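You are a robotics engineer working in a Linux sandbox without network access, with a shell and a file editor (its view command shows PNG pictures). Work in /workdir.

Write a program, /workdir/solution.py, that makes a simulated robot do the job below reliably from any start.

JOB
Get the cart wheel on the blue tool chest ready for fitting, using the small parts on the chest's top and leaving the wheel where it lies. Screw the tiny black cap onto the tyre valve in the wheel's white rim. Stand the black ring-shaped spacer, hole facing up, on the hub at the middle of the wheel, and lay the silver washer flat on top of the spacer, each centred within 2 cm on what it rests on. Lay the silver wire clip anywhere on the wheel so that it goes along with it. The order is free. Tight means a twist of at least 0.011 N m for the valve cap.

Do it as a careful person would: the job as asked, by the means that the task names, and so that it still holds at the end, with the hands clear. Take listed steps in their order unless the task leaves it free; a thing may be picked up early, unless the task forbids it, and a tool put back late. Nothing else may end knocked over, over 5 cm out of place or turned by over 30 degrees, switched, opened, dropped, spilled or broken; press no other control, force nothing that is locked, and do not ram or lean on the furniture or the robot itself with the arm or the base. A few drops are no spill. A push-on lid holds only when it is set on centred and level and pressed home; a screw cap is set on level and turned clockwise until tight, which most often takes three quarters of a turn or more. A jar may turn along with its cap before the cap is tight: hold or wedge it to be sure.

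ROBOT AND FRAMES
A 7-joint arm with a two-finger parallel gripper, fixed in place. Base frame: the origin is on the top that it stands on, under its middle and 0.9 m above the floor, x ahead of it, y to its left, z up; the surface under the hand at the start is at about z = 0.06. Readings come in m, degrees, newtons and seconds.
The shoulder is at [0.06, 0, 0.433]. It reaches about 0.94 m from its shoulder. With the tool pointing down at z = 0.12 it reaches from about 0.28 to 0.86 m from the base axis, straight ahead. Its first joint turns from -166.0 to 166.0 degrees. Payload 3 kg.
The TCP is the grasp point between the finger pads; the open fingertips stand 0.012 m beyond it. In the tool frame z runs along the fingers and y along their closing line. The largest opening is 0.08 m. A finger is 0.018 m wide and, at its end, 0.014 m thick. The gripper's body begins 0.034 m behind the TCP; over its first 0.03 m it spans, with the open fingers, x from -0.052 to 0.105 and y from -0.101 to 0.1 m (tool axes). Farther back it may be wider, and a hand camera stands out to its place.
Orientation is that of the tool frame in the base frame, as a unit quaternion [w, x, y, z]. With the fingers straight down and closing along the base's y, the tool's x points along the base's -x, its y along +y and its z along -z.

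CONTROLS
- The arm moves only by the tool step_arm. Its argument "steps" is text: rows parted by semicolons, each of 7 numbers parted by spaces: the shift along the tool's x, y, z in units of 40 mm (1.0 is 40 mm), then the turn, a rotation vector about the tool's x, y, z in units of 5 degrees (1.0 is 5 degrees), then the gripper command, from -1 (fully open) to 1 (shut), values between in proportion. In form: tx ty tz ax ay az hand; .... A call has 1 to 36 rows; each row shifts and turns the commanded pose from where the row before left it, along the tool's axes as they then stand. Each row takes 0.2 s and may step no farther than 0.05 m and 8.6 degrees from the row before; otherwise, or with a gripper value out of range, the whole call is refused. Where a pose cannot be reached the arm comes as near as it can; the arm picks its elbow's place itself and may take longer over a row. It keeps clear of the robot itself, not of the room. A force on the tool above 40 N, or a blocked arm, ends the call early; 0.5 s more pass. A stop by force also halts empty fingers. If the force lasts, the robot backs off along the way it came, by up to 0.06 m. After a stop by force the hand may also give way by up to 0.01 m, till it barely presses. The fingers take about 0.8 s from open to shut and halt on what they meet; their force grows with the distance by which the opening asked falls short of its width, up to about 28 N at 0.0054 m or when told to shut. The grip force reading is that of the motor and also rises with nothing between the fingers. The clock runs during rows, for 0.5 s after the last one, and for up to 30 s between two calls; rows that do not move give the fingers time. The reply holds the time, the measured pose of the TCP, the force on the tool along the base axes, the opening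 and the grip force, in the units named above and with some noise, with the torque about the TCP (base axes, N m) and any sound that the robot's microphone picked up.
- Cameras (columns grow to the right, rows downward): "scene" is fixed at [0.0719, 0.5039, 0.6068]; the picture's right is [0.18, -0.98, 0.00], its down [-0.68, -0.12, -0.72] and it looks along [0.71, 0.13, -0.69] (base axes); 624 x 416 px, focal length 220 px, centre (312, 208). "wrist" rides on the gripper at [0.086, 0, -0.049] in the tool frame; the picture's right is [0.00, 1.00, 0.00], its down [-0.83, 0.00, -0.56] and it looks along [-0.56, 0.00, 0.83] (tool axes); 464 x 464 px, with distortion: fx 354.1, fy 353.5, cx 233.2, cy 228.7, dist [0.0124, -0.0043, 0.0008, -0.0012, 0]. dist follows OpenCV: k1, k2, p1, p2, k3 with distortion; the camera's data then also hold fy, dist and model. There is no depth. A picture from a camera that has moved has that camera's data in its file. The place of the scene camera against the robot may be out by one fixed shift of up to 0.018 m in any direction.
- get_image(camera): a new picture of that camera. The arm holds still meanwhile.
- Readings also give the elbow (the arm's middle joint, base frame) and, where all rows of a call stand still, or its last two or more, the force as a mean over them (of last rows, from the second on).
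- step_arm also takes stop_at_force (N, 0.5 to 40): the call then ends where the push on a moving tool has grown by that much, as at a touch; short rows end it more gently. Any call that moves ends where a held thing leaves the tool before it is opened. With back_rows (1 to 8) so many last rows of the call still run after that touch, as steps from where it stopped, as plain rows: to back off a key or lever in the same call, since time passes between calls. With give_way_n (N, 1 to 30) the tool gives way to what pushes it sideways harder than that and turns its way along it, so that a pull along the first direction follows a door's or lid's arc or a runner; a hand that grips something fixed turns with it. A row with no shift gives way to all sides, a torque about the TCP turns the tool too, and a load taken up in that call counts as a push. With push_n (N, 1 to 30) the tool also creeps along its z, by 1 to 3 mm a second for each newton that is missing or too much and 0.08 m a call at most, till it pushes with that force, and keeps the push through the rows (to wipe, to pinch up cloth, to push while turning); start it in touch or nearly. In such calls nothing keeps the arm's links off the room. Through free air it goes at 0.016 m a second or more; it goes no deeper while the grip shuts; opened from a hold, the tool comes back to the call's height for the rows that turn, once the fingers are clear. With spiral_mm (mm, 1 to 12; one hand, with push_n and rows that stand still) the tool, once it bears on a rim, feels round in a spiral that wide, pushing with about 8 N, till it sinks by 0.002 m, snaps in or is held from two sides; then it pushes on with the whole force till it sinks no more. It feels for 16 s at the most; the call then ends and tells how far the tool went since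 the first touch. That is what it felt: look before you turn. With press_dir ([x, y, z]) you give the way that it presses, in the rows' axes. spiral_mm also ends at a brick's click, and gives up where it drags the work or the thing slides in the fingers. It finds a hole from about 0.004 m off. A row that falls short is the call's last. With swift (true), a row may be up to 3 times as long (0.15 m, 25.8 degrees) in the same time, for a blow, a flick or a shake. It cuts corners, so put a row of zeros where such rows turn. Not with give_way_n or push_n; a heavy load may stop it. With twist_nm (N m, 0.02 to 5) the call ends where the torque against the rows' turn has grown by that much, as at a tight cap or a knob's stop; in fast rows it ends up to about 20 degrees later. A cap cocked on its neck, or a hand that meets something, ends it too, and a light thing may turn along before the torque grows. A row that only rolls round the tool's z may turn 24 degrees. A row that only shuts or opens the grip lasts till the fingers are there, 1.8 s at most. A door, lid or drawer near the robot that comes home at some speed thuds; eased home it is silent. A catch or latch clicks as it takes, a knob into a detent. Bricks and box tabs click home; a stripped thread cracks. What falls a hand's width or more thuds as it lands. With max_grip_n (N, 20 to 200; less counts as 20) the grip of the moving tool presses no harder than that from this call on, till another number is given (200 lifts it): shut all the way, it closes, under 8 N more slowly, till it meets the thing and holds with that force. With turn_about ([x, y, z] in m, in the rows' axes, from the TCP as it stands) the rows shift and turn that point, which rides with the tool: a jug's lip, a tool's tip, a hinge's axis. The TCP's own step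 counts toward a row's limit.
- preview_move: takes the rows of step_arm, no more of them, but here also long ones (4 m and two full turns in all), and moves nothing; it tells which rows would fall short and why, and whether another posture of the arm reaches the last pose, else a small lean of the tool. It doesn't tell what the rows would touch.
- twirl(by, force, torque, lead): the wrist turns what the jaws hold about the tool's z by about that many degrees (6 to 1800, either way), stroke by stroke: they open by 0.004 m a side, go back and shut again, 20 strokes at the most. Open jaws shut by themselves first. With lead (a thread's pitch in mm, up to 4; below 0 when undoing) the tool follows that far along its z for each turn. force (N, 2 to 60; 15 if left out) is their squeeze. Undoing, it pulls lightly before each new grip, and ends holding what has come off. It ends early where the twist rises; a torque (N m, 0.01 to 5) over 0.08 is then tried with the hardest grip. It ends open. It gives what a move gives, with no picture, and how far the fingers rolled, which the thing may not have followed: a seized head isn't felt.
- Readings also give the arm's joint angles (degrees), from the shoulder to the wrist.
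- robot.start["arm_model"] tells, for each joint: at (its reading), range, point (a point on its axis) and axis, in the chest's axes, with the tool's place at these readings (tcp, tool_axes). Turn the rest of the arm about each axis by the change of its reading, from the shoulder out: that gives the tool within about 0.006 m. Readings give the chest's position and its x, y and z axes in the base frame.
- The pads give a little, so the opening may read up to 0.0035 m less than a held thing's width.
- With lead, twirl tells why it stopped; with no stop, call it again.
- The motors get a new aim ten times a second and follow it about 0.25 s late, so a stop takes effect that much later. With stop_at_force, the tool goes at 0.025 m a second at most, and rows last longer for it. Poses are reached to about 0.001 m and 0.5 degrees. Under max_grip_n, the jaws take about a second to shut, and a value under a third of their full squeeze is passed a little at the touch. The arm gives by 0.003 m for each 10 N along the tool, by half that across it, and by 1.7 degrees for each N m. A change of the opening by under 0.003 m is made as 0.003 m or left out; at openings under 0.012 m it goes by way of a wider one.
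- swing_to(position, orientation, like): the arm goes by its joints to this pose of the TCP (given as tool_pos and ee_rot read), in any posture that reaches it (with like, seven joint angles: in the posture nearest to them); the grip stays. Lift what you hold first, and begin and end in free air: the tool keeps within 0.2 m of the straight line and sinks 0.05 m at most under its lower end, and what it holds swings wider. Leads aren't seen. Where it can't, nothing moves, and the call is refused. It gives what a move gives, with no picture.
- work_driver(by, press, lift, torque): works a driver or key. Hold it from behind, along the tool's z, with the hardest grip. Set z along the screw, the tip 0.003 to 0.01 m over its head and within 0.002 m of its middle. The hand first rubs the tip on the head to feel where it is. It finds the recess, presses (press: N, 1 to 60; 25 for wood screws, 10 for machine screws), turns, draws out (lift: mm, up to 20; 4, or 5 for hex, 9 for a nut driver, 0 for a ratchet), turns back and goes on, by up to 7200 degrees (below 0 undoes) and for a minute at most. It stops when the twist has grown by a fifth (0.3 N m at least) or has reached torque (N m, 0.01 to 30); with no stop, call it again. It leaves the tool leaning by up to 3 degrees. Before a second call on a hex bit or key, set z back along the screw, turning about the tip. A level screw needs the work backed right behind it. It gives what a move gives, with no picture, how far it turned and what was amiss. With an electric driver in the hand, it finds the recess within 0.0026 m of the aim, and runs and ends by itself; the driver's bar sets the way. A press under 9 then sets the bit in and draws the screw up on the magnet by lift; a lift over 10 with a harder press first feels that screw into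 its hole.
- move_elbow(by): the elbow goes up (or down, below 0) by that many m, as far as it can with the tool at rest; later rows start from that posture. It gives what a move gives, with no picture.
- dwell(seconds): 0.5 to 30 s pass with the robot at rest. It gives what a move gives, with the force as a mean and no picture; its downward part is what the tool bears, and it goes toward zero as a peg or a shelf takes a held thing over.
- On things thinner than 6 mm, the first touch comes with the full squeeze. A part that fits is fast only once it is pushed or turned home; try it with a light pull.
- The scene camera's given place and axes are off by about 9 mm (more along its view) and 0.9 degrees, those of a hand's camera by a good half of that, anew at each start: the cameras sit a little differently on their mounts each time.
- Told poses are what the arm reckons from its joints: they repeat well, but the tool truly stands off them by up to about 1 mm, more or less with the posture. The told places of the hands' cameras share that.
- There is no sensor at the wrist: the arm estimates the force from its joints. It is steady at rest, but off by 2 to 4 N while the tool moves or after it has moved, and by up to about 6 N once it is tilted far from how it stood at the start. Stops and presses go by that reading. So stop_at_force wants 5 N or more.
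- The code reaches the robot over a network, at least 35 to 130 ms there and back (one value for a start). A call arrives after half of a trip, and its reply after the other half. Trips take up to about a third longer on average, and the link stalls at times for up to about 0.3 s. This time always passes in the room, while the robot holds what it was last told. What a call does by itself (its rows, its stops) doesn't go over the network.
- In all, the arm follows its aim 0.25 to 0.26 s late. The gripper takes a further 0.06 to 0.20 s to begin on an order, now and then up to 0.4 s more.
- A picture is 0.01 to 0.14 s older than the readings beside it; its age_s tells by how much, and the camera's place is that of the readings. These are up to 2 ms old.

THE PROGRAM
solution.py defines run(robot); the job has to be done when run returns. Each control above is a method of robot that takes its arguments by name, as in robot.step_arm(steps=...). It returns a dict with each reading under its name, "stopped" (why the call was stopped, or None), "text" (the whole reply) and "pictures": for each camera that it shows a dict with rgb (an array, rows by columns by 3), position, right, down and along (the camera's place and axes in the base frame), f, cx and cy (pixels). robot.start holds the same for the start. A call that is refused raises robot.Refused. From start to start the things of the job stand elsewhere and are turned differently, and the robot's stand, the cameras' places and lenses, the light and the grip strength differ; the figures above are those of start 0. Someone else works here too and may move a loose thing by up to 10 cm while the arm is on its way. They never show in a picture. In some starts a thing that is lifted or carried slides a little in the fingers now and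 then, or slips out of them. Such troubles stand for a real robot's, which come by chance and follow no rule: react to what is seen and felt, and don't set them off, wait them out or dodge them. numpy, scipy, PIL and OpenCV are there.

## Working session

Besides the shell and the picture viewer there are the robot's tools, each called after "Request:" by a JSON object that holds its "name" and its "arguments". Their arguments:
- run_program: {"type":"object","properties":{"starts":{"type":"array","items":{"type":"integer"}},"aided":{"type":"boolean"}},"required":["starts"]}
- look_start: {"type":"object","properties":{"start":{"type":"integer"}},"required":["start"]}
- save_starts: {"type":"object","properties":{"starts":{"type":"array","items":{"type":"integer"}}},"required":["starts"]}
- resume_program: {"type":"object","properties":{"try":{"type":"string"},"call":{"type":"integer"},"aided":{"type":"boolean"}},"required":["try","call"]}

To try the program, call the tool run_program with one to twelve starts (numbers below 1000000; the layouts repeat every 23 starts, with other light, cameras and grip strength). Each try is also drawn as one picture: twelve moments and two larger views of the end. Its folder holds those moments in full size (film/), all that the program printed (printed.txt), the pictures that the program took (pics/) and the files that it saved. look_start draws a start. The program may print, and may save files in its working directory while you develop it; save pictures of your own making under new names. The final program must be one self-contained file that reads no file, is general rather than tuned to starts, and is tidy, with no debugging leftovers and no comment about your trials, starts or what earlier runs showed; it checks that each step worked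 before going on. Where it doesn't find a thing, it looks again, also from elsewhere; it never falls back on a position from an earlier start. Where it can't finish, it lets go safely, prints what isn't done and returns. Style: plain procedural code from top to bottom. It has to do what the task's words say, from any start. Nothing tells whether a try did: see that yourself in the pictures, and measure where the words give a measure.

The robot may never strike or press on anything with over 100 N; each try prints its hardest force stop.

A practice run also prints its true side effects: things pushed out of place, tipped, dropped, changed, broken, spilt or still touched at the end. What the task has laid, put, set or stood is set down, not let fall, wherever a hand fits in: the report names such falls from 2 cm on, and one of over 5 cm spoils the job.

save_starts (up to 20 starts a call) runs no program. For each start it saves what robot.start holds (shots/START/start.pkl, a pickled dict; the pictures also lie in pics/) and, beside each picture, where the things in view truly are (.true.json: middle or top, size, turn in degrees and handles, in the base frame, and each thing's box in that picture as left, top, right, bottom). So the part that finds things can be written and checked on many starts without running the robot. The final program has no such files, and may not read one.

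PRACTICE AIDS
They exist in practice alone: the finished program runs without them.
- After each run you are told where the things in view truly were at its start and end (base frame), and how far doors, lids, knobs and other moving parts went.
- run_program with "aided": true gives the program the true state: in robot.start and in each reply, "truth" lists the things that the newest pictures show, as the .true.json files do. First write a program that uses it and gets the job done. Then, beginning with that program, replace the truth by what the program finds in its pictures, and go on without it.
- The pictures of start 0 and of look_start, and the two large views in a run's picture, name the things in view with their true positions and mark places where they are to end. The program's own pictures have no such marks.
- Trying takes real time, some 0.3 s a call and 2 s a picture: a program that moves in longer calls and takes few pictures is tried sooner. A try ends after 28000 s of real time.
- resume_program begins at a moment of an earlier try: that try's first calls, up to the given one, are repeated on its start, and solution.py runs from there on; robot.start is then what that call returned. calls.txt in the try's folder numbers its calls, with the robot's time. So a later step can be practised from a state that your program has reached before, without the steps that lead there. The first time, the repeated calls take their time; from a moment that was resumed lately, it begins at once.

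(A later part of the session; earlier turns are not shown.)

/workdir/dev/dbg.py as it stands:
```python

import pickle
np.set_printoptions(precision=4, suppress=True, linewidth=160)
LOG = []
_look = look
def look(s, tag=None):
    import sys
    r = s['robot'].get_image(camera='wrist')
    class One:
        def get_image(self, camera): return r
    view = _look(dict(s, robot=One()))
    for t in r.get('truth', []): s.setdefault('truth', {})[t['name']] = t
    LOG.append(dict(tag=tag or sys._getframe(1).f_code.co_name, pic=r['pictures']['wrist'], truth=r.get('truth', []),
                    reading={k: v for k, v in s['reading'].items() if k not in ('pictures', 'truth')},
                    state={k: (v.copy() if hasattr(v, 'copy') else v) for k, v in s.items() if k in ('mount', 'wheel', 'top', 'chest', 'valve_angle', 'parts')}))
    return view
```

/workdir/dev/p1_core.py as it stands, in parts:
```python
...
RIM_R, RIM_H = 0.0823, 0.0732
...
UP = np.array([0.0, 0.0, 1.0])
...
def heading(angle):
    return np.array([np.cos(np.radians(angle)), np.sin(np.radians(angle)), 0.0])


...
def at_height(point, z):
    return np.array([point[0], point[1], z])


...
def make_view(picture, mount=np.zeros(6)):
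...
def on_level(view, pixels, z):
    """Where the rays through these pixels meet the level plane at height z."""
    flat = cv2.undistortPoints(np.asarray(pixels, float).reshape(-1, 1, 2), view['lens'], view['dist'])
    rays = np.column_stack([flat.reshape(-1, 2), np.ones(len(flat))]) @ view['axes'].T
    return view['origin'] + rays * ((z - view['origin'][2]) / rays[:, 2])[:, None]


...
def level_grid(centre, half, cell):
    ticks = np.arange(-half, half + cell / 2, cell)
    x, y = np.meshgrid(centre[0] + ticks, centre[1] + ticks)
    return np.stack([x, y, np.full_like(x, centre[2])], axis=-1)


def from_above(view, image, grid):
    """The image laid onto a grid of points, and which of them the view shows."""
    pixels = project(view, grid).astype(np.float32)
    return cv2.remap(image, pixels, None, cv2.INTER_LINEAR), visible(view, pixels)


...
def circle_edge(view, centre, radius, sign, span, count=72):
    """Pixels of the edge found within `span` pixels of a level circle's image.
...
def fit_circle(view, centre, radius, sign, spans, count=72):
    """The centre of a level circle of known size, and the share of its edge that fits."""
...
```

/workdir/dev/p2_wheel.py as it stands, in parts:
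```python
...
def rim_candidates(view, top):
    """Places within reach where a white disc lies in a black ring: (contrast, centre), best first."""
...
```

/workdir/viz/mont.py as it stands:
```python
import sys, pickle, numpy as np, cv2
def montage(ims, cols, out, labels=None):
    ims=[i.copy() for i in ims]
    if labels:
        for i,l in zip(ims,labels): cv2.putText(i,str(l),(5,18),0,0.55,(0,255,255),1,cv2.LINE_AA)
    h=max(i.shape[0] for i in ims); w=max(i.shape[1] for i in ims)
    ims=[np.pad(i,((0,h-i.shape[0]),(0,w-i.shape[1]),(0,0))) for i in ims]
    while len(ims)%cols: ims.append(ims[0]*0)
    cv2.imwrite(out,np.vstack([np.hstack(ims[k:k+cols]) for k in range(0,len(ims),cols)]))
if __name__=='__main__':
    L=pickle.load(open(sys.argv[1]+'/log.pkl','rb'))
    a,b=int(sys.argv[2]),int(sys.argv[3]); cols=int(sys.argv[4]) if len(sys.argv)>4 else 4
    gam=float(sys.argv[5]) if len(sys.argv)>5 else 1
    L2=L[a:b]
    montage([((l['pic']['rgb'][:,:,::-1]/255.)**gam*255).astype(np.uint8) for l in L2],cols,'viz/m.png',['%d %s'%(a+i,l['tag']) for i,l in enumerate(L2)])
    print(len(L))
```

Request:
{"name": "run_program", "arguments": {"starts": [1,25], "aided": true}}

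```text
start 1: the program ran to its end; ended at 53 s after 47 calls; force stops 0; side effects: none; picture: runs/013_start1/film.png
truly, at the start (base frame, m): cart wheel middle [0.486, -0.048, 0.103], turned -7.0 degrees; wheel spacer middle [0.842, 0.04, 0.071], turned 118.0 degrees
truly, at the end (base frame, m): cart wheel middle [0.486, -0.048, 0.103], turned -7.0 degrees; wheel spacer middle [0.842, 0.04, 0.071], turned 118.0 degrees; axle washer middle [0.841, -0.089, 0.061], turned -155.0 degrees; axle clip middle [0.736, -0.213, 0.061], turned 90.0 degrees; valve cap middle [0.71, 0.04, 0.066], turned 90.0 degrees; top tool chest drawer middle [0.6, -0.01, -0.03], slid to 0.0 (shut 0.0, open 0.375); second tool chest drawer middle [0.6, -0.01, -0.126], slid to 0.0 (shut 0.0, open 0.375)
truly, parts that move: top tool chest drawer slides from 0 (shut) to 375 (open) mm: 0 at the start, 0 to 0 on the way, 0 at the end; second tool chest drawer slides from 0 (shut) to 375 (open) mm: 0 at the start, 0 to 0 on the way, 0 at the end; third tool chest drawer slides from 0 (shut) to 375 (open) mm: 0 at the start, 0 to 0 on the way, 0 at the end; fourth tool chest drawer slides from 0 (shut) to 375 (open) mm: 0 at the start, 0 to 0 on the way, 0 at the end
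CAL [-0.0007 -0.0018 -0.0046 -0.0086  0.0077 -0.0009] [ 0.4856 -0.0484  0.0612] 1.0064102564102564 352.75 0.5517493
chest [ 0.6196 -0.1224  0.    ] 0.13057578
chest [ 0.5976 -0.1114 -0.    ] 0.14121225
{'stopped': None, 'text': 'would fall short: row 2 (row 2: the arm is stretched; short by 0.55 m and 0.0 degrees; no clear posture reaches the last pose from here)', 'would fall short': 'row 2 (row 2: the arm is stretched; short by 0.55 m and 0.0 degrees; no clear posture reaches the last pose from here)', 'truth': [{'name': 'cart wheel', 'centre': [0.486, -0.048, 0.103], 'size': [0.33, 0.33, 0.085], 'yaw': -7.0, 'tilt': 0, 'foot_top_z': [0.06, 0.145]}, {'name': 'wheel spacer', 'centre': [0.842, 0.04, 0.071], 'size': [0.024, 0.024, 0.022], 'yaw': 118.0, 'tilt': 0, 'foot_top_z': [0.06, 0.082]}, {'name': 'axle washer', 'centre': [0.841, -0.089, 0.061], 'size': [0.03, 0.03, 0.002], 'yaw': -155.0, 'tilt': 0, 'foot_top_z': [0.06, 0.062]}, {'name': 'top tool chest drawer', 'centre': [0.6, -0.01, -0.03], 'handles': [[0.6, 0.152, 0.012]], 'moves': 'slides', 'axis': [0.0, 1.0, 0.0], 'now': 0.0, 'shut_open': [0.0, 0.375]}, {'name': 'second tool chest drawer', 'centre': [0.6, -0.01, -0.126], 'handles': [[0.6, 0.152, -0.085]], 'moves': 'slides', 'axis': [0.0, 1.0, 0.0], 'now': 0.0, 'shut_open': [0.0, 0.375]}], 'pictures': {}} {'stopped': None, 'text': 'every row is in reach', 'every row is in reach': '', 'truth': [{'name': 'cart wheel', 'centre': [0.486, -0.048, 0.103], 'size': [0.33, 0.33, 0.085], 'yaw': -7.0, 'tilt': 0, 'foot_top_z': [0.06, 0.145]}, {'name': 'wheel spacer', 'centre': [0.842, 0.04, 0.071], 'size': [0.024, 0.024, 0.022], 'yaw': 118.0, 'tilt': 0, 'foot_top_z': [0.06, 0.082]}, {'name': 'axle washer', 'centre': [0.841, -0.089, 0.061], 'size': [0.03, 0.03, 0.002], 'yaw':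 -155.0, 'tilt': 0, 'foot_top_z': [0.06, 0.062]}, {'name': 'top tool chest drawer', 'centre': [0.6, -0.01, -0.03], 'handles': [[0.6, 0.152, 0.012]], 'moves': 'slides', 'axis': [0.0, 1.0, 0.0], 'now': 0.0, 'shut_open': [0.0, 0.375]}, {'name': 'second tool chest drawer', 'centre': [0.6, -0.01, -0.126], 'handles': [[0.6, 0.152, -0.085]], 'moves': 'slides', 'axis': [0.0, 1.0, 0.0], 'now': 0.0, 'shut_open': [0.0, 0.375]}], 'pictures': {}}

start 25: the program ran to its end; ended at 52 s after 44 calls; force stops 0; side effects: none; picture: runs/013_start25/film.png
truly, at the start (base frame, m): cart wheel middle [0.438, 0.354, 0.103], turned 135.0 degrees; wheel spacer middle [0.523, 0.711, 0.071], turned 43.0 degrees; axle washer middle [0.677, 0.591, 0.061], turned 53.0 degrees; axle clip middle [0.671, 0.441, 0.061], turned 135.0 degrees; top tool chest drawer middle [0.432, 0.488, -0.03], slid to 0.0 (shut 0.0, open 0.375)
truly, at the end (base frame, m): cart wheel middle [0.438, 0.354, 0.103], turned 135.0 degrees; wheel spacer middle [0.523, 0.711, 0.071], turned 43.0 degrees; axle washer middle [0.677, 0.591, 0.061], turned 53.0 degrees; axle clip middle [0.671, 0.441, 0.061], turned 135.0 degrees; top tool chest drawer middle [0.432, 0.488, -0.03], slid to 0.0 (shut 0.0, open 0.375); second tool chest drawer middle [0.432, 0.488, -0.126], slid to 0.0 (shut 0.0, open 0.375)
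truly, parts that move: top tool chest drawer slides from 0 (shut) to 375 (open) mm: 0 at the start, 0 to 0 on the way, 0 at the end; second tool chest drawer slides from 0 (shut) to 375 (open) mm: 0 at the start, 0 to 0 on the way, 0 at the end; third tool chest drawer slides from 0 (shut) to 375 (open) mm: 0 at the start, 0 to 0 on the way, 0 at the end; fourth tool chest drawer slides from 0 (shut) to 375 (open) mm: 0 at the start, 0 to 0 on the way, 0 at the end
CAL [ 0.0081  0.0002  0.0041  0.0006 -0.0034  0.0028] [0.4385 0.3524 0.0602] 1.0064102564102564 134.5 0.54888856
chest [ 0.4937  0.4358 45.    ] 0.1647534
chest [ 0.4986  0.4125 44.8   ] 0.14568588
{'stopped': None, 'text': 'every row is in reach', 'every row is in reach': '', 'truth': [{'name': 'cart wheel', 'centre': [0.438, 0.354, 0.103], 'size': [0.33, 0.33, 0.085], 'yaw': 135.0, 'tilt': 0, 'foot_top_z': [0.06, 0.145]}, {'name': 'wheel spacer', 'centre': [0.523, 0.711, 0.071], 'size': [0.024, 0.024, 0.022], 'yaw': 43.0, 'tilt': 0, 'foot_top_z': [0.06, 0.082]}, {'name': 'axle washer', 'centre': [0.677, 0.591, 0.061], 'size': [0.03, 0.03, 0.002], 'yaw': 53.0, 'tilt': 0, 'foot_top_z': [0.06, 0.062]}, {'name': 'axle clip', 'centre': [0.671, 0.441, 0.061], 'size': [0.016, 0.003, 0.048], 'yaw': 135.0, 'tilt': 90, 'foot_top_z': [0.06, 0.063]}, {'name': 'top tool chest drawer', 'centre': [0.432, 0.488, -0.03], 'handles': [[0.317, 0.602, 0.012]], 'moves': 'slides', 'axis': [-0.71, 0.71, 0.0], 'now': 0.0, 'shut_open': [0.0, 0.375]}, {'name': 'second tool chest drawer', 'centre': [0.432, 0.488, -0.126], 'handles': [[0.317, 0.602, -0.085]], 'moves': 'slides', 'axis': [-0.71, 0.71, 0.0], 'now': 0.0, 'shut_open': [0.0, 0.375]}], 'pictures': {}} {'stopped': None, 'text': 'every row is in reach', 'every row is in reach':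 '', 'truth': [{'name': 'cart wheel', 'centre': [0.438, 0.354, 0.103], 'size': [0.33, 0.33, 0.085], 'yaw': 135.0, 'tilt': 0, 'foot_top_z': [0.06, 0.145]}, {'name': 'wheel spacer', 'centre': [0.523, 0.711, 0.071], 'size': [0.024, 0.024, 0.022], 'yaw': 43.0, 'tilt': 0, 'foot_top_z': [0.06, 0.082]}, {'name': 'axle washer', 'centre': [0.677, 0.591, 0.061], 'size': [0.03, 0.03, 0.002], 'yaw': 53.0, 'tilt': 0, 'foot_top_z': [0.06, 0.062]}, {'name': 'axle clip', 'centre': [0.671, 0.441, 0.061], 'size': [0.016, 0.003, 0.048], 'yaw': 135.0, 'tilt': 90, 'foot_top_z': [0.06, 0.063]}, {'name': 'top tool chest drawer', 'centre': [0.432, 0.488, -0.03], 'handles': [[0.317, 0.602, 0.012]], 'moves': 'slides', 'axis': [-0.71, 0.71, 0.0], 'now': 0.0, 'shut_open': [0.0, 0.375]}, {'name': 'second tool chest drawer', 'centre': [0.432, 0.488, -0.126], 'handles': [[0.317, 0.602, -0.085]], 'moves': 'slides', 'axis': [-0.71, 0.71, 0.0], 'now': 0.0, 'shut_open': [0.0, 0.375]}], 'pictures': {}}
```

```bash
cd /workdir; d=$(ls -d runs/*/ | tail -1); python3 viz/mont.py $d 7 19 4 0.7
```

```text
19
```

```bash
cd /workdir; sed -i '/preview_move/d' dev/c1.py; cat >> dev/dbg.py <<'E'
_print = print
def print(*a, loud=False):
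    _print(*a, file=open('dbg.txt', 'a'))
E
cat dev/p1_core.py dev/p2_wheel.py dev/dbg.py dev/c1.py > solution.py
```

```text
(no output)
```

Request:
{"name": "run_program", "arguments": {"starts": [23,26,27,28,30,31,33,34,35,37,43,45], "aided": true}}

```text
start 23: the program crashed; ended at 28 s after 23 calls; force stops 0; side effects: none; picture: runs/014_start23/film.png
truly, at the start (base frame, m): cart wheel middle [0.485, 0.277, 0.103], turned -176.0 degrees; wheel spacer middle [0.589, 0.564, 0.071], turned 98.0 degrees; axle washer middle [0.647, 0.538, 0.061], turned 131.0 degrees; axle clip middle [0.742, 0.441, 0.061], turned 135.0 degrees
truly, at the end (base frame, m): cart wheel middle [0.485, 0.277, 0.103], turned -176.0 degrees; wheel spacer middle [0.589, 0.564, 0.071], turned 98.0 degrees; axle washer middle [0.647, 0.538, 0.061], turned 131.0 degrees; axle clip middle [0.742, 0.441, 0.061], turned 135.0 degrees; valve cap middle [0.544, 0.601, 0.066], turned 135.0 degrees; top tool chest drawer middle [0.502, 0.488, -0.03], slid to 0.0 (shut 0.0, open 0.375); second tool chest drawer middle [0.502, 0.488, -0.126], slid to 0.0 (shut 0.0, open 0.375)
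truly, parts that move: top tool chest drawer slides from 0 (shut) to 375 (open) mm: 0 at the start, 0 to 0 on the way, 0 at the end; second tool chest drawer slides from 0 (shut) to 375 (open) mm: 0 at the start, 0 to 0 on the way, 0 at the end
Traceback (most recent call last):
  File "solution.py", line 467, in run
    travel(s, p + h * UP, yaw, tilt); look(s, name)
    ~~~~~~^^^^^^^^^^^^^^^^^^^^^^^^^^
  File "solution.py", line 446, in travel
    r = move(s, pos, yaw, tilt)
  File "solution.py", line 101, in move
    stopped = send_rows(s, rows[first:first + 36], **options)['stopped']
              ~~~~~~~~~^^^^^^^^^^^^^^^^^^^^^^^^^^^^^^^^^^^^^^
  File "solution.py", line 85, in send_rows
    return command(s, 'step_arm', steps=steps, **options)
  File "solution.py", line 78, in command
    s['reading'] = getattr(s['robot'], name)(**arguments)
                   ~~~~~~~~~~~~~~~~~~~~~~~~~^^^^^^^^^^^^^
Refused: row 1 steps farther than a row can; nothing moved

start 26: the program ran to its end; ended at 49 s after 42 calls; force stops 0; side effects: none; picture: runs/014_start26/film.png
truly, at the start (base frame, m): cart wheel middle [0.422, 0.308, 0.103], turned 108.0 degrees; wheel spacer middle [0.62, 0.558, 0.071], turned 144.0 degrees; axle washer middle [0.69, 0.41, 0.061], turned 146.0 degrees; axle clip middle [0.671, 0.441, 0.061], turned 135.0 degrees
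truly, at the end (base frame, m): cart wheel middle [0.422, 0.308, 0.103], turned 108.0 degrees; wheel spacer middle [0.62, 0.558, 0.071], turned 144.0 degrees; axle washer middle [0.69, 0.41, 0.061], turned 146.0 degrees; axle clip middle [0.671, 0.441, 0.061], turned 135.0 degrees; top tool chest drawer middle [0.432, 0.488, -0.03], slid to 0.0 (shut 0.0, open 0.375)
truly, parts that move: top tool chest drawer slides from 0 (shut) to 375 (open) mm: 0 at the start, 0 to 0 on the way, 0 at the end

start 27: the program crashed; ended at 23 s after 21 calls; force stops 0; side effects: none; picture: runs/014_start27/film.png
truly, at the start (base frame, m): cart wheel middle [0.455, 0.207, 0.103], turned 70.0 degrees; wheel spacer middle [0.765, 0.256, 0.071], turned -48.0 degrees; axle washer middle [0.799, 0.146, 0.061], turned -7.0 degrees; axle clip middle [0.736, 0.037, 0.061], turned 90.0 degrees; valve cap middle [0.71, 0.29, 0.066], turned 90.0 degrees; top tool chest drawer middle [0.6, 0.24, -0.03], slid to 0.0 (shut 0.0, open 0.375)
truly, at the end (base frame, m): cart wheel middle [0.455, 0.207, 0.103], turned 70.0 degrees; wheel spacer middle [0.765, 0.256, 0.071], turned -48.0 degrees; axle washer middle [0.799, 0.146, 0.061], turned -7.0 degrees; axle clip middle [0.736, 0.037, 0.061], turned 90.0 degrees
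truly, parts that move: top tool chest drawer slides from 0 (shut) to 375 (open) mm: 0 at the start, 0 to 0 on the way, 0 at the end
Traceback (most recent call last):
  File "solution.py", line 452, in run
    views = measure_wheel(s)
  File "solution.py", line 353, in measure_wheel
    centre, view = find_wheel(s)
                   ~~~~~~~~~~^^^
  File "solution.py", line 309, in find_wheel
    raise Failed('the wheel was not found')
<run_path>.Failed: the wheel was not found

start 28: the program crashed; ended at 26 s after 21 calls; force stops 0; side effects: none; picture: runs/014_start28/film.png
truly, at the start (base frame, m): cart wheel middle [0.436, 0.327, 0.103], turned 140.0 degrees; wheel spacer middle [0.542, 0.548, 0.071], turned -33.0 degrees; axle washer middle [0.651, 0.561, 0.061], turned 41.0 degrees; axle clip middle [0.742, 0.441, 0.061], turned 135.0 degrees; top tool chest drawer middle [0.502, 0.488, -0.03], slid to 0.0 (shut 0.0, open 0.375); valve cap middle [0.544, 0.601, 0.066], turned 135.0 degrees
truly, at the end (base frame, m): cart wheel middle [0.436, 0.327, 0.103], turned 140.0 degrees; wheel spacer middle [0.542, 0.548, 0.071], turned -33.0 degrees; axle washer middle [0.651, 0.561, 0.061], turned 41.0 degrees; axle clip middle [0.742, 0.441, 0.061], turned 135.0 degrees
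truly, parts that move: top tool chest drawer slides from 0 (shut) to 375 (open) mm: 0 at the start, 0 to 0 on the way, 0 at the end
Traceback (most recent call last):
  File "solution.py", line 452, in run
    views = measure_wheel(s)
  File "solution.py", line 353, in measure_wheel
    centre, view = find_wheel(s)
                   ~~~~~~~~~~^^^
  File "solution.py", line 309, in find_wheel
    raise Failed('the wheel was not found')
<run_path>.Failed: the wheel was not found

start 30: the program ran to its end; ended at 53 s after 42 calls; force stops 0; side effects: none; picture: runs/014_start30/film.png
truly, at the start (base frame, m): cart wheel middle [0.513, 0.288, 0.103], turned 47.0 degrees; wheel spacer middle [0.537, 0.55, 0.071], turned -46.0 degrees; axle washer middle [0.671, 0.576, 0.061], turned 37.0 degrees; axle clip middle [0.707, 0.405, 0.061], turned 135.0 degrees
truly, at the end (base frame, m): cart wheel middle [0.513, 0.288, 0.103], turned 47.0 degrees; wheel spacer middle [0.537, 0.55, 0.071], turned -46.0 degrees; axle washer middle [0.671, 0.576, 0.061], turned 37.0 degrees; axle clip middle [0.707, 0.405, 0.061], turned 135.0 degrees; valve cap middle [0.509, 0.566, 0.066], turned 135.0 degrees; top tool chest drawer middle [0.467, 0.452, -0.03], slid to 0.0 (shut 0.0, open 0.375); second tool chest drawer middle [0.467, 0.452, -0.126], slid to 0.0 (shut 0.0, open 0.375)
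truly, parts that move: top tool chest drawer slides from 0 (shut) to 375 (open) mm: 0 at the start, 0 to 0 on the way, 0 at the end; second tool chest drawer slides from 0 (shut) to 375 (open) mm: 0 at the start, 0 to 0 on the way, 0 at the end; third tool chest drawer slides from 0 (shut) to 375 (open) mm: 0 at the start, 0 to 0 on the way, 0 at the end; fourth tool chest drawer slides from 0 (shut) to 375 (open) mm: 0 at the start, 0 to 0 on the way, 0 at the end

start 31: the program ran to its end; ended at 53 s after 42 calls; force stops 0; side effects: none; picture: runs/014_start31/film.png
truly, at the start (base frame, m): cart wheel middle [0.452, 0.213, 0.103], turned 32.0 degrees; wheel spacer middle [0.611, 0.516, 0.071], turned -64.0 degrees; axle washer middle [0.672, 0.436, 0.061], turned 68.0 degrees; axle clip middle [0.707, 0.405, 0.061], turned 135.0 degrees
truly, at the end (base frame, m): cart wheel middle [0.452, 0.213, 0.103], turned 32.0 degrees; wheel spacer middle [0.611, 0.516, 0.071], turned -64.0 degrees; axle washer middle [0.672, 0.436, 0.061], turned 68.0 degrees; axle clip middle [0.707, 0.405, 0.061], turned 135.0 degrees; valve cap middle [0.509, 0.566, 0.066], turned 135.0 degrees; top tool chest drawer middle [0.467, 0.452, -0.03], slid to 0.0 (shut 0.0, open 0.375); second tool chest drawer middle [0.467, 0.452, -0.126], slid to 0.0 (shut 0.0, open 0.375)
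truly, parts that move: top tool chest drawer slides from 0 (shut) to 375 (open) mm: 0 at the start, 0 to 0 on the way, 0 at the end; second tool chest drawer slides from 0 (shut) to 375 (open) mm: 0 at the start, 0 to 0 on the way, 0 at the end; third tool chest drawer slides from 0 (shut) to 375 (open) mm: 0 at the start, 0 to 0 on the way, 0 at the end; fourth tool chest drawer slides from 0 (shut) to 375 (open) mm: 0 at the start, 0 to 0 on the way, 0 at the end

start 33: the program crashed; ended at 31 s after 22 calls; force stops 0; side effects: none; picture: runs/014_start33/film.png
truly, at the start (base frame, m): cart wheel middle [0.519, -0.082, 0.103], turned -2.0 degrees; wheel spacer middle [0.839, 0.033, 0.071], turned 166.0 degrees; valve cap middle [0.71, 0.04, 0.066], turned 90.0 degrees
truly, at the end (base frame, m): cart wheel middle [0.519, -0.082, 0.103], turned -2.0 degrees; wheel spacer middle [0.839, 0.033, 0.071], turned 166.0 degrees; axle clip middle [0.736, -0.213, 0.061], turned 90.0 degrees
truly, parts that move: top tool chest drawer slides from 0 (shut) to 375 (open) mm: 0 at the start, 0 to 0 on the way, 0 at the end
Traceback (most recent call last):
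  File "solution.py", line 452, in run
    views = measure_wheel(s)
  File "solution.py", line 353, in measure_wheel
    centre, view = find_wheel(s)
                   ~~~~~~~~~~^^^
  File "solution.py", line 309, in find_wheel
    raise Failed('the wheel was not found')
<run_path>.Failed: the wheel was not found

start 34: the program ran to its end; ended at 52 s after 42 calls; force stops 0; side effects: none; picture: runs/014_start34/film.png
truly, at the start (base frame, m): cart wheel middle [0.402, 0.286, 0.103], turned 63.0 degrees; wheel spacer middle [0.627, 0.549, 0.071], turned 159.0 degrees; axle washer middle [0.666, 0.512, 0.061], turned 42.0 degrees; axle clip middle [0.707, 0.405, 0.061], turned 135.0 degrees; top tool chest drawer middle [0.467, 0.452, -0.03], slid to 0.0 (shut 0.0, open 0.375)
truly, at the end (base frame, m): cart wheel middle [0.402, 0.286, 0.103], turned 63.0 degrees; wheel spacer middle [0.627, 0.549, 0.071], turned 159.0 degrees; axle washer middle [0.666, 0.512, 0.061], turned 42.0 degrees; axle clip middle [0.707, 0.405, 0.061], turned 135.0 degrees; valve cap middle [0.509, 0.566, 0.066], turned 135.0 degrees; top tool chest drawer middle [0.467, 0.452, -0.03], slid to 0.0 (shut 0.0, open 0.375); second tool chest drawer middle [0.467, 0.452, -0.126], slid to 0.0 (shut 0.0, open 0.375)
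truly, parts that move: top tool chest drawer slides from 0 (shut) to 375 (open) mm: 0 at the start, 0 to 0 on the way, 0 at the end; second tool chest drawer slides from 0 (shut) to 375 (open) mm: 0 at the start, 0 to 0 on the way, 0 at the end; third tool chest drawer slides from 0 (shut) to 375 (open) mm: 0 at the start, 0 to 0 on the way, 0 at the end; fourth tool chest drawer slides from 0 (shut) to 375 (open) mm: 0 at the start, 0 to 0 on the way, 0 at the end

start 35: the program ran to its end; ended at 52 s after 42 calls; force stops 0; side effects: none; picture: runs/014_start35/film.png
truly, at the start (base frame, m): cart wheel middle [0.438, 0.354, 0.103], turned 135.0 degrees; wheel spacer middle [0.639, 0.596, 0.071], turned -168.0 degrees; axle washer middle [0.681, 0.523, 0.061], turned 23.0 degrees; axle clip middle [0.671, 0.441, 0.061], turned 135.0 degrees
truly, at the end (base frame, m): cart wheel middle [0.438, 0.354, 0.103], turned 135.0 degrees; wheel spacer middle [0.639, 0.596, 0.071], turned -168.0 degrees; axle washer middle [0.681, 0.523, 0.061], turned 23.0 degrees; axle clip middle [0.671, 0.441, 0.061], turned 135.0 degrees; top tool chest drawer middle [0.432, 0.488, -0.03], slid to 0.0 (shut 0.0, open 0.375)
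truly, parts that move: top tool chest drawer slides from 0 (shut) to 375 (open) mm: 0 at the start, 0 to 0 on the way, 0 at the end

start 37: the program ran to its end; ended at 49 s after 42 calls; force stops 0; side effects: none; picture: runs/014_start37/film.png
truly, at the start (base frame, m): cart wheel middle [0.279, -0.398, 0.103], turned 18.0 degrees; wheel spacer middle [0.616, -0.527, 0.071], turned -14.0 degrees; axle washer middle [0.472, -0.574, 0.061], turned 43.0 degrees; valve cap middle [0.601, -0.474, 0.066], turned 45.0 degrees; top tool chest drawer middle [0.488, -0.432, -0.03], slid to 0.0 (shut 0.0, open 0.375)
truly, at the end (base frame, m): cart wheel middle [0.279, -0.398, 0.103], turned 18.0 degrees; axle washer middle [0.472, -0.574, 0.061], turned 43.0 degrees; axle clip middle [0.44, -0.672, 0.061], turned 45.0 degrees; top tool chest drawer middle [0.488, -0.432, -0.03], slid to 0.0 (shut 0.0, open 0.375)
truly, parts that move: top tool chest drawer slides from 0 (shut) to 375 (open) mm: 0 at the start, 0 to 0 on the way, 0 at the end

start 43: the program ran to its end; ended at 48 s after 42 calls; force stops 0; side effects: none; picture: runs/014_start43/film.png
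truly, at the start (base frame, m): cart wheel middle [0.24, -0.425, 0.103], turned -126.0 degrees; wheel spacer middle [0.513, -0.597, 0.071], turned 157.0 degrees; axle washer middle [0.421, -0.565, 0.061], turned 125.0 degrees; axle clip middle [0.37, -0.672, 0.061], turned 45.0 degrees; top tool chest drawer middle [0.417, -0.432, -0.03], slid to 0.0 (shut 0.0, open 0.375); valve cap middle [0.53, -0.474, 0.066], turned 45.0 degrees
truly, at the end (base frame, m): cart wheel middle [0.24, -0.425, 0.103], turned -126.0 degrees; wheel spacer middle [0.513, -0.597, 0.071], turned 157.0 degrees; axle washer middle [0.421, -0.565, 0.061], turned 125.0 degrees; axle clip middle [0.37, -0.672, 0.061], turned 45.0 degrees; valve cap middle [0.53, -0.474, 0.066], turned 45.0 degrees; top tool chest drawer middle [0.417, -0.432, -0.03], slid to 0.0 (shut 0.0, open 0.375)
truly, parts that move: top tool chest drawer slides from 0 (shut) to 375 (open) mm: 0 at the start, 0 to 0 on the way, 0 at the end

start 45: the program ran to its end; ended at 48 s after 42 calls; force stops 0; side effects: none; picture: runs/014_start45/film.png
truly, at the start (base frame, m): cart wheel middle [0.474, 0.318, 0.103], turned 135.0 degrees; wheel spacer middle [0.697, 0.569, 0.071], turned -68.0 degrees; axle washer middle [0.684, 0.51, 0.061], turned 88.0 degrees; axle clip middle [0.707, 0.405, 0.061], turned 135.0 degrees
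truly, at the end (base frame, m): cart wheel middle [0.474, 0.318, 0.103], turned 135.0 degrees; wheel spacer middle [0.697, 0.569, 0.071], turned -68.0 degrees; axle washer middle [0.684, 0.51, 0.061], turned 88.0 degrees; axle clip middle [0.707, 0.405, 0.061], turned 135.0 degrees; valve cap middle [0.509, 0.566, 0.066], turned 135.0 degrees; top tool chest drawer middle [0.467, 0.452, -0.03], slid to 0.0 (shut 0.0, open 0.375); second tool chest drawer middle [0.467, 0.452, -0.126], slid to 0.0 (shut 0.0, open 0.375)
truly, parts that move: top tool chest drawer slides from 0 (shut) to 375 (open) mm: 0 at the start, 0 to 0 on the way, 0 at the end; second tool chest drawer slides from 0 (shut) to 375 (open) mm: 0 at the start, 0 to 0 on the way, 0 at the end; third tool chest drawer slides from 0 (shut) to 375 (open) mm: 0 at the start, 0 to 0 on the way, 0 at the end; fourth tool chest drawer slides from 0 (shut) to 375 (open) mm: 0 at the start, 0 to 0 on the way, 0 at the end
```

```bash
cd /workdir; for d in runs/014*; do echo $d $(cat $d/dbg.txt | tr -s ' '); done
```

```text
runs/014_start23 CAL [-0.0015 -0.0009 -0.004 0.0035 0.0043 -0.0107] [0.485 0.2764 0.0604] 1.0064102564102564 184.25 0.58932614 chest [ 0.567 0.4009 45. ] 0.12509808 chest [ 0.5713 0.4136 45.4 ] 0.15378658
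runs/014_start26 CAL [-0.0001 -0.0026 -0.0006 -0.004 -0.0045 -0.0087] [0.4224 0.3076 0.0606] 1.0064102564102564 107.75 0.6833208 chest [ 0.5058 0.4136 45. ] 0.16915593 chest [ 0.5016 0.4151 45. ] 0.15450975
runs/014_start27
runs/014_start28
runs/014_start30 CAL [-0.0072 -0.0015 0.0019 -0.0018 0.0042 0.0012] [0.514 0.2887 0.061 ] 1.0064102564102564 47.5 0.4020765 chest [ 0.5324 0.3778 45. ] 0.12920256 chest [ 0.5381 0.3779 45.8 ] 0.13335688
runs/014_start31 CAL [-0. -0.0007 -0.0023 0.0038 0.0055 -0.0028] [0.4509 0.2122 0.0598] 1.0064102564102564 31.75 0.55658144 chest [ 0.5315 0.372 46. ] 0.10272821 chest [ 0.5357 0.3792 45.4 ] 0.15276073
runs/014_start33
runs/014_start34 CAL [-0.0021 0.0022 -0.0054 -0.0013 0.0022 -0.0097] [0.4022 0.285 0.0609] 1.0064102564102564 63.25 0.46982738 chest [ 0.5224 0.3854 45. ] 0.107736036 chest [ 0.538 0.3798 45. ] 0.1543966
runs/014_start35 CAL [-0.0042 -0.0012 0.0036 -0.0015 -0.0113 0.0019] [0.4377 0.3547 0.0609] 1.0064102564102564 134.5 0.5465694 chest [ 0.5183 0.4495 45. ] 0.079949126 chest [ 0.4994 0.4159 45. ] 0.13393445
runs/014_start37 CAL [-0.0022 -0.0005 0.0074 -0.0041 -0.0006 0.0029] [ 0.2796 -0.3984 0.0594] 0.9583333333333334 18.0 0.5230991 chest [ 0.421 -0.4776 -45. ] 0.10154591 chest [ 0.4168 -0.5017 -45. ] 0.13995901
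runs/014_start43 CAL [-0. -0.0023 -0.0025 -0.0058 0.0043 0.0006] [ 0.2397 -0.4252 0.0611] 1.0064102564102564 234.0 0.5247568 chest [ 0.3486 -0.5058 -45. ] 0.094500355 chest [ 0.3436 -0.5023 -44.6 ] 0.14500518
runs/014_start45 CAL [ 0.0053 0.0015 -0.0018 0.0023 -0.0065 0.0005] [0.4733 0.318 0.0606] 1.0064102564102564 134.75 0.5862222 chest [ 0.5539 0.3788 45. ] 0.15397193 chest [ 0.5341 0.3774 45. ] 0.14710614cat: runs/014_start27/dbg.txt: No such file or directory
cat: runs/014_start28/dbg.txt: No such file or directory
cat: runs/014_start33/dbg.txt: No such file or directory
```

```bash
cd /workdir; cat > viz/tc.py <<'E'
exec(open('dev/p1_core.py').read()); exec(open('dev/p2_wheel.py').read())
import pickle, json, glob, time, sys
np.set_printoptions(precision=4, suppress=True, linewidth=160)
for k in (27,28,33):
    L=pickle.load(open(f'runs/014_start{k}/log.pkl','rb'))
    v=make_view(L[0]['pic']); w=[t for t in L[0]['truth'] if t['name']=='cart wheel'][0]['centre']
    c=rim_candidates(v,0.06); print(k,w,c[:2])
    print(fit_circle(v,c[0][1],RIM_R,-1,(24,12,6),96))
    e=circle_edge(v,c[0][1],RIM_R,-1,12,96); print(len(e), np.percentile(np.linalg.norm(on_level(v,e,.1332)[:,:2]-fit_circle(v,c[0][1],RIM_R,-1,(24,12,6),96)[0][:2],axis=1),[5,50,95]))
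L=pickle.load(open(f'runs/014_start23/log.pkl','rb'))
print(L[-1]['reading']['text'])
E
python3 viz/tc.py; tail -3 runs/014_start23/calls.txt
```

```text
27 [0.455, 0.207, 0.103] [(0.9861854910850525, array([0.44  , 0.192 , 0.1332]))]
(array([0.4605, 0.2054, 0.1332]), np.float64(0.3854166666666667))
76 [0.0498 0.0805 0.1115]
28 [0.436, 0.327, 0.103] [(1.0269521474838257, array([0.432 , 0.304 , 0.1332]))]
(array([0.4345, 0.3232, 0.1332]), np.float64(0.5))
60 [0.0564 0.0781 0.1023]
33 [0.519, -0.082, 0.103] []
20 26.1 s get_image
21 27.1 s step_arm
22 27.2 s get_imageTraceback (most recent call last):
  File "/workdir/viz/tc.py", line 8, in <module>
    print(fit_circle(v,c[0][1],RIM_R,-1,(24,12,6),96))
                       ~^^^
IndexError: list index out of range
```

```bash
cd /workdir; cat > viz/tc.py <<'E'
import pickle, glob, sys, numpy as np, cv2
sys.path.insert(0,'viz'); from mont import montage
L=pickle.load(open(f'runs/014_start23/log.pkl','rb'))
print(L[-1]['reading']['text'][:330].replace('\n',' | '))
ims=[];lab=[]
L=pickle.load(open(f'runs/014_start33/log.pkl','rb'))
for l in L[:3]: ims.append(l['pic']['rgb'][:,:,::-1]); lab.append('33')
for k in (26,30,31,34,35,37,43,45):
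    L=[l for l in pickle.load(open(f'runs/014_start{k}/log.pkl','rb')) if l['tag']=='survey']
    if k in (26,30,31): 
        for l in L: ims.append(l['pic']['rgb'][:,:,::-1]); lab.append(k)
    else: ims.append(L[0 if k in (37,43) else 1]['pic']['rgb'][:,:,::-1]); lab.append(k)
montage(ims,5,'viz/m.png',lab)
E
python3 viz/tc.py
```

```text
time_s: 27.1 | tool_pos: [0.644, 0.5284, 0.2661] | ee_rot: [-0.041, -0.361, 0.932, -0.016] | ft_force: [0.0, 0.6, 1.3] | torque: [0.04, 0.1, -0.01] | gripper_width: 0.08 | grip_force: 0.1 | joint angles: [38.4, 73.2, 15.1, 24.6, -14.4, 88.0, 2.3] | elbow: [0.3019, 0.219, 0.448] | out of reach, approached as far as the arm can: row 2 (row 2: the a
```

View /workdir/viz/m.png

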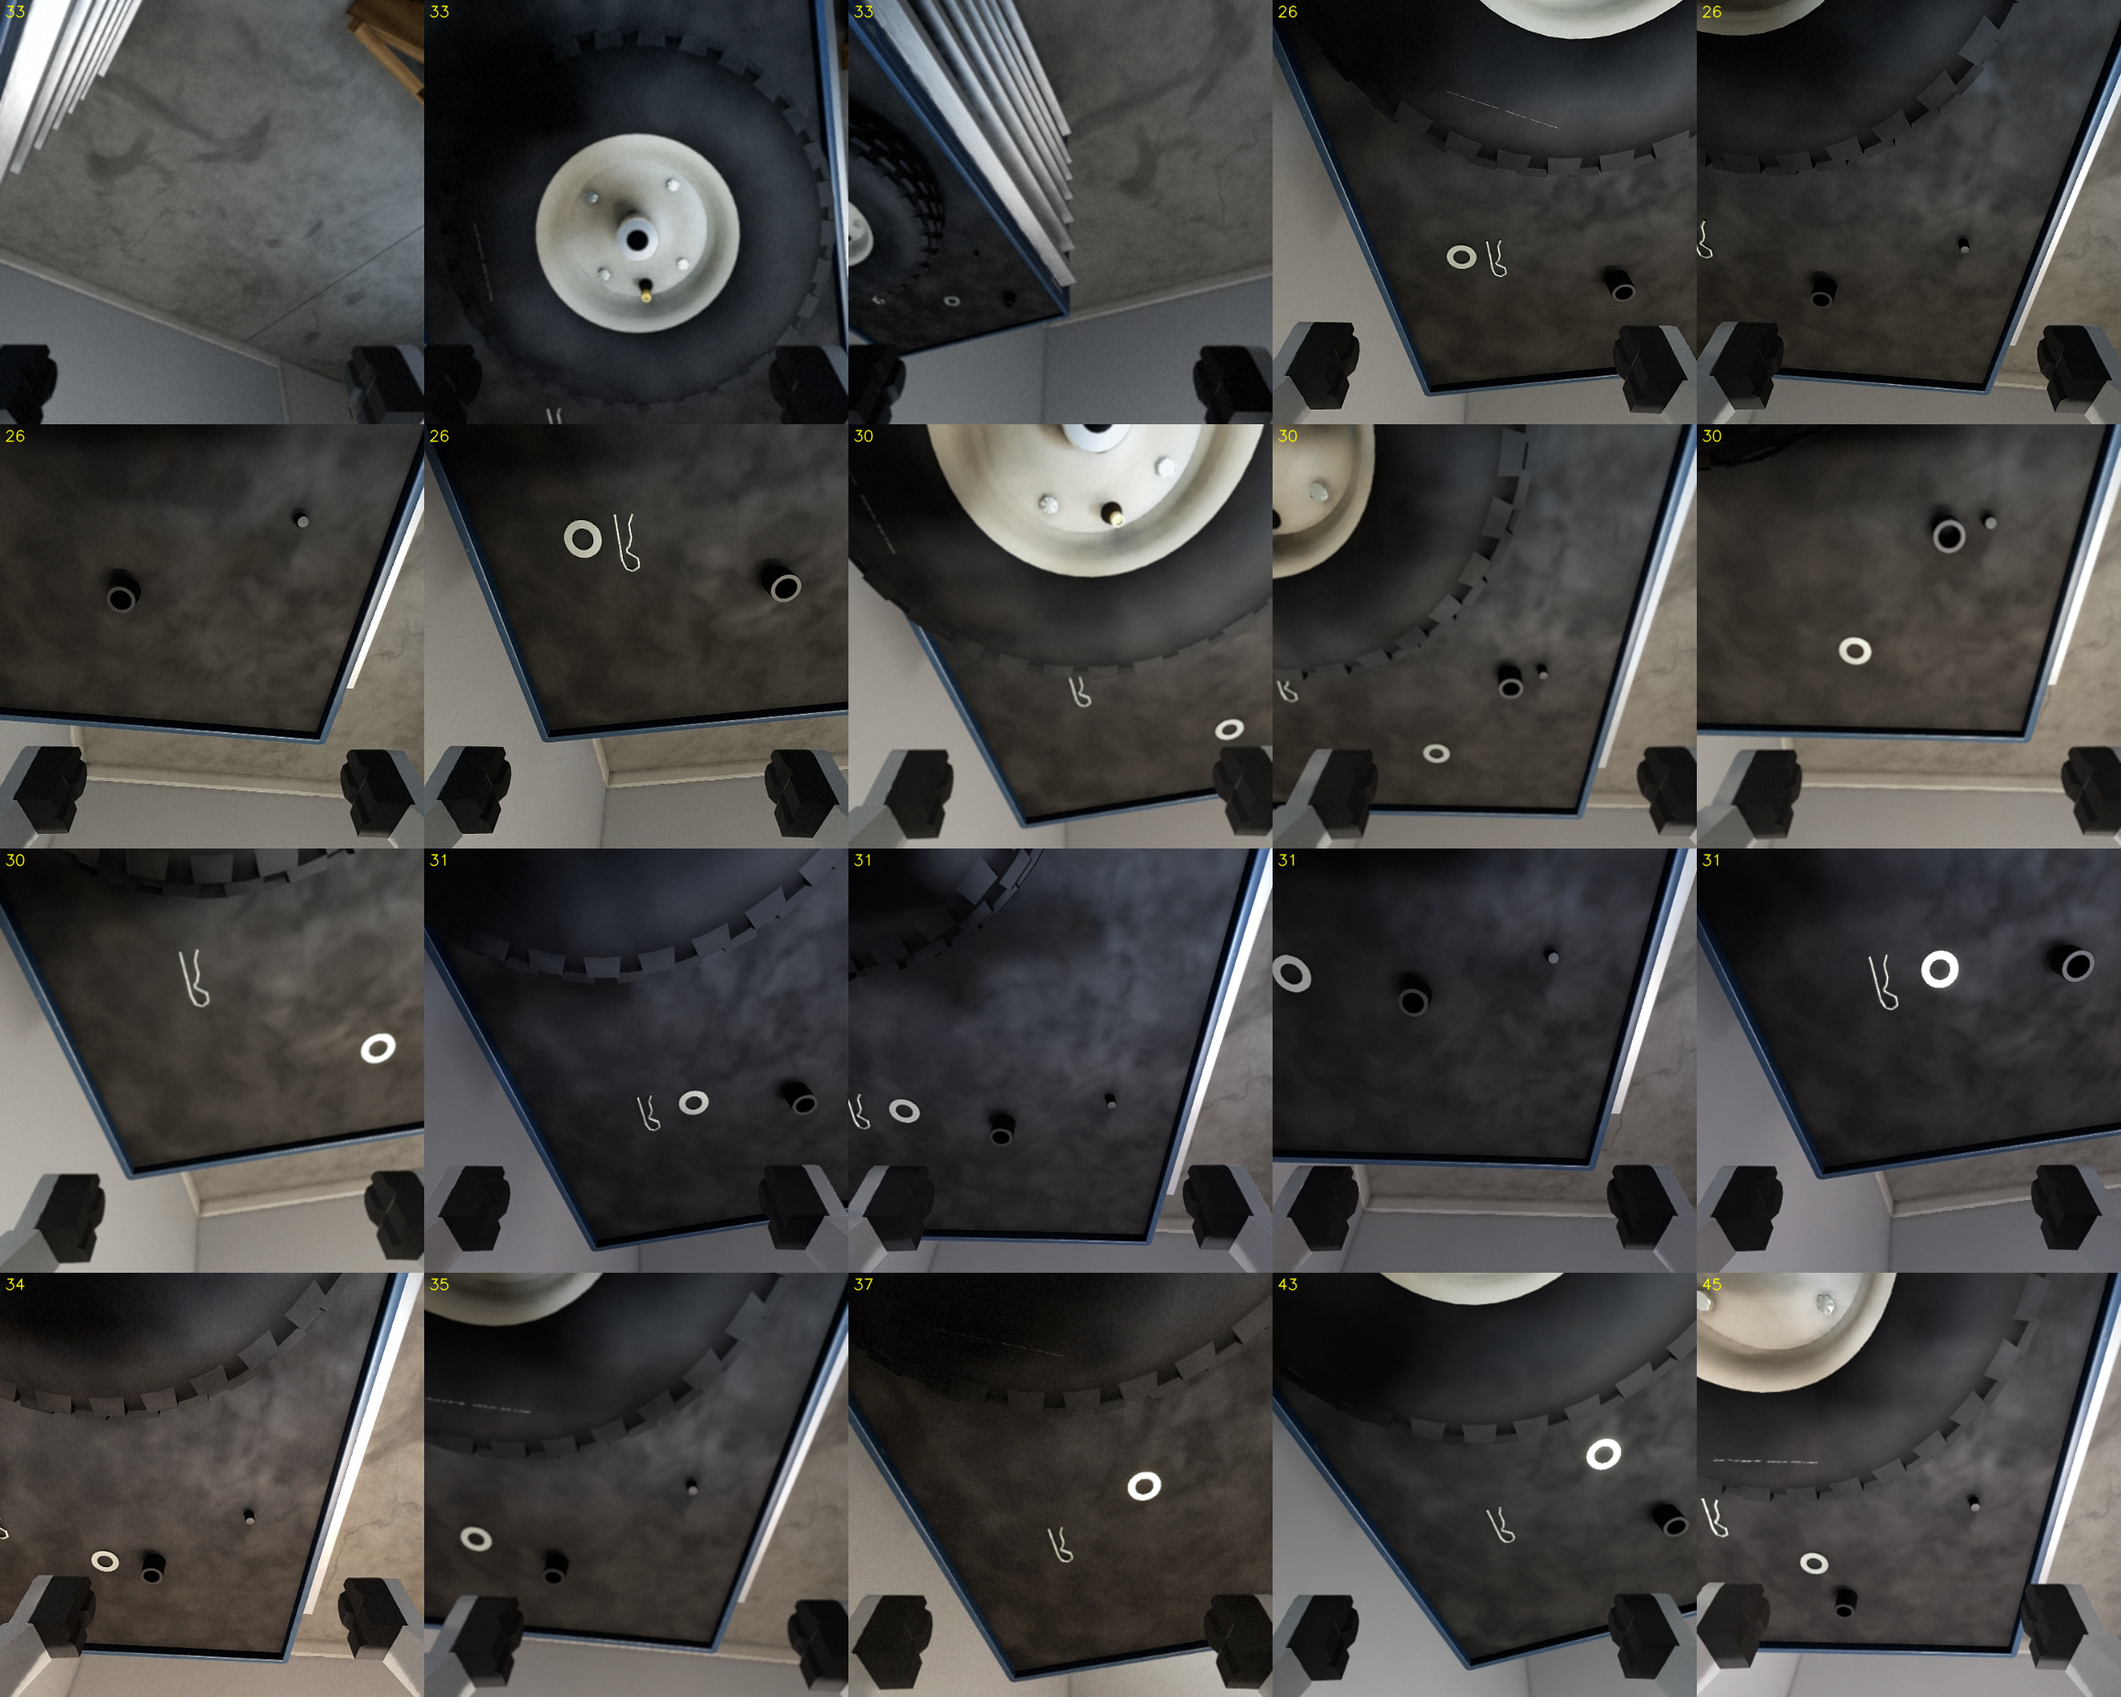

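```bash
cd /workdir
cat > viz/td.py <<'E'
exec(open('dev/p1_core.py').read())
import pickle, glob, sys
sys.path.insert(0,'viz'); from mont import montage
print(sorted(round(pickle.load(open(f,'rb'))['pictures']['wrist']['f']) for f in glob.glob('shots/*/start.pkl')))
ims=[]
for k,name,z,half in ((43,'axle clip',.0015,.03),(43,'axle washer',.002,.02),(43,'wheel spacer',.022,.02),(43,'valve cap',.012,.02),(31,'axle clip',.0015,.03),(37,'axle washer',.002,.02),(45,'wheel spacer',.022,.02),(45,'valve cap',.012,.02)):
    l=[l for l in pickle.load(open(f'runs/014_start{k}/log.pkl','rb')) if l['tag']==name][-1]
    v=make_view(l['pic'],l['state']['mount']); t=[t for t in l['truth'] if t['name']==name][0]
    c=at_height(t['centre'],l['state']['top']+z); g=level_grid([0,0,0],half,half/200)
    a=t['yaw']-90 if name=='axle clip' else 0
    g=g@np.array([heading(a),heading(a+90),UP])+c
    im,ok=from_above(v,v['rgb'],g); im=((im[:,:,::-1].clip(0)/255)**.55*255).astype(np.uint8).copy()
    for m in np.arange(-30,31,5):
        q=int(round(200+m/1000/half*200)); cv2.line(im,(q,392),(q,400),(0,255,0),1); cv2.line(im,(0,q),(8,q),(0,255,0),1)
    cv2.drawMarker(im,(200,200),(0,0,255),0,10)
    ims.append(im)
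montage(ims,4,'viz/m.png')
E
python3 viz/td.py
```

```text
[354, 354, 354, 354, 354, 354, 354, 354, 354, 354, 354, 354, 354, 354, 354, 354, 354, 354, 354, 354, 354, 354, 354]
```

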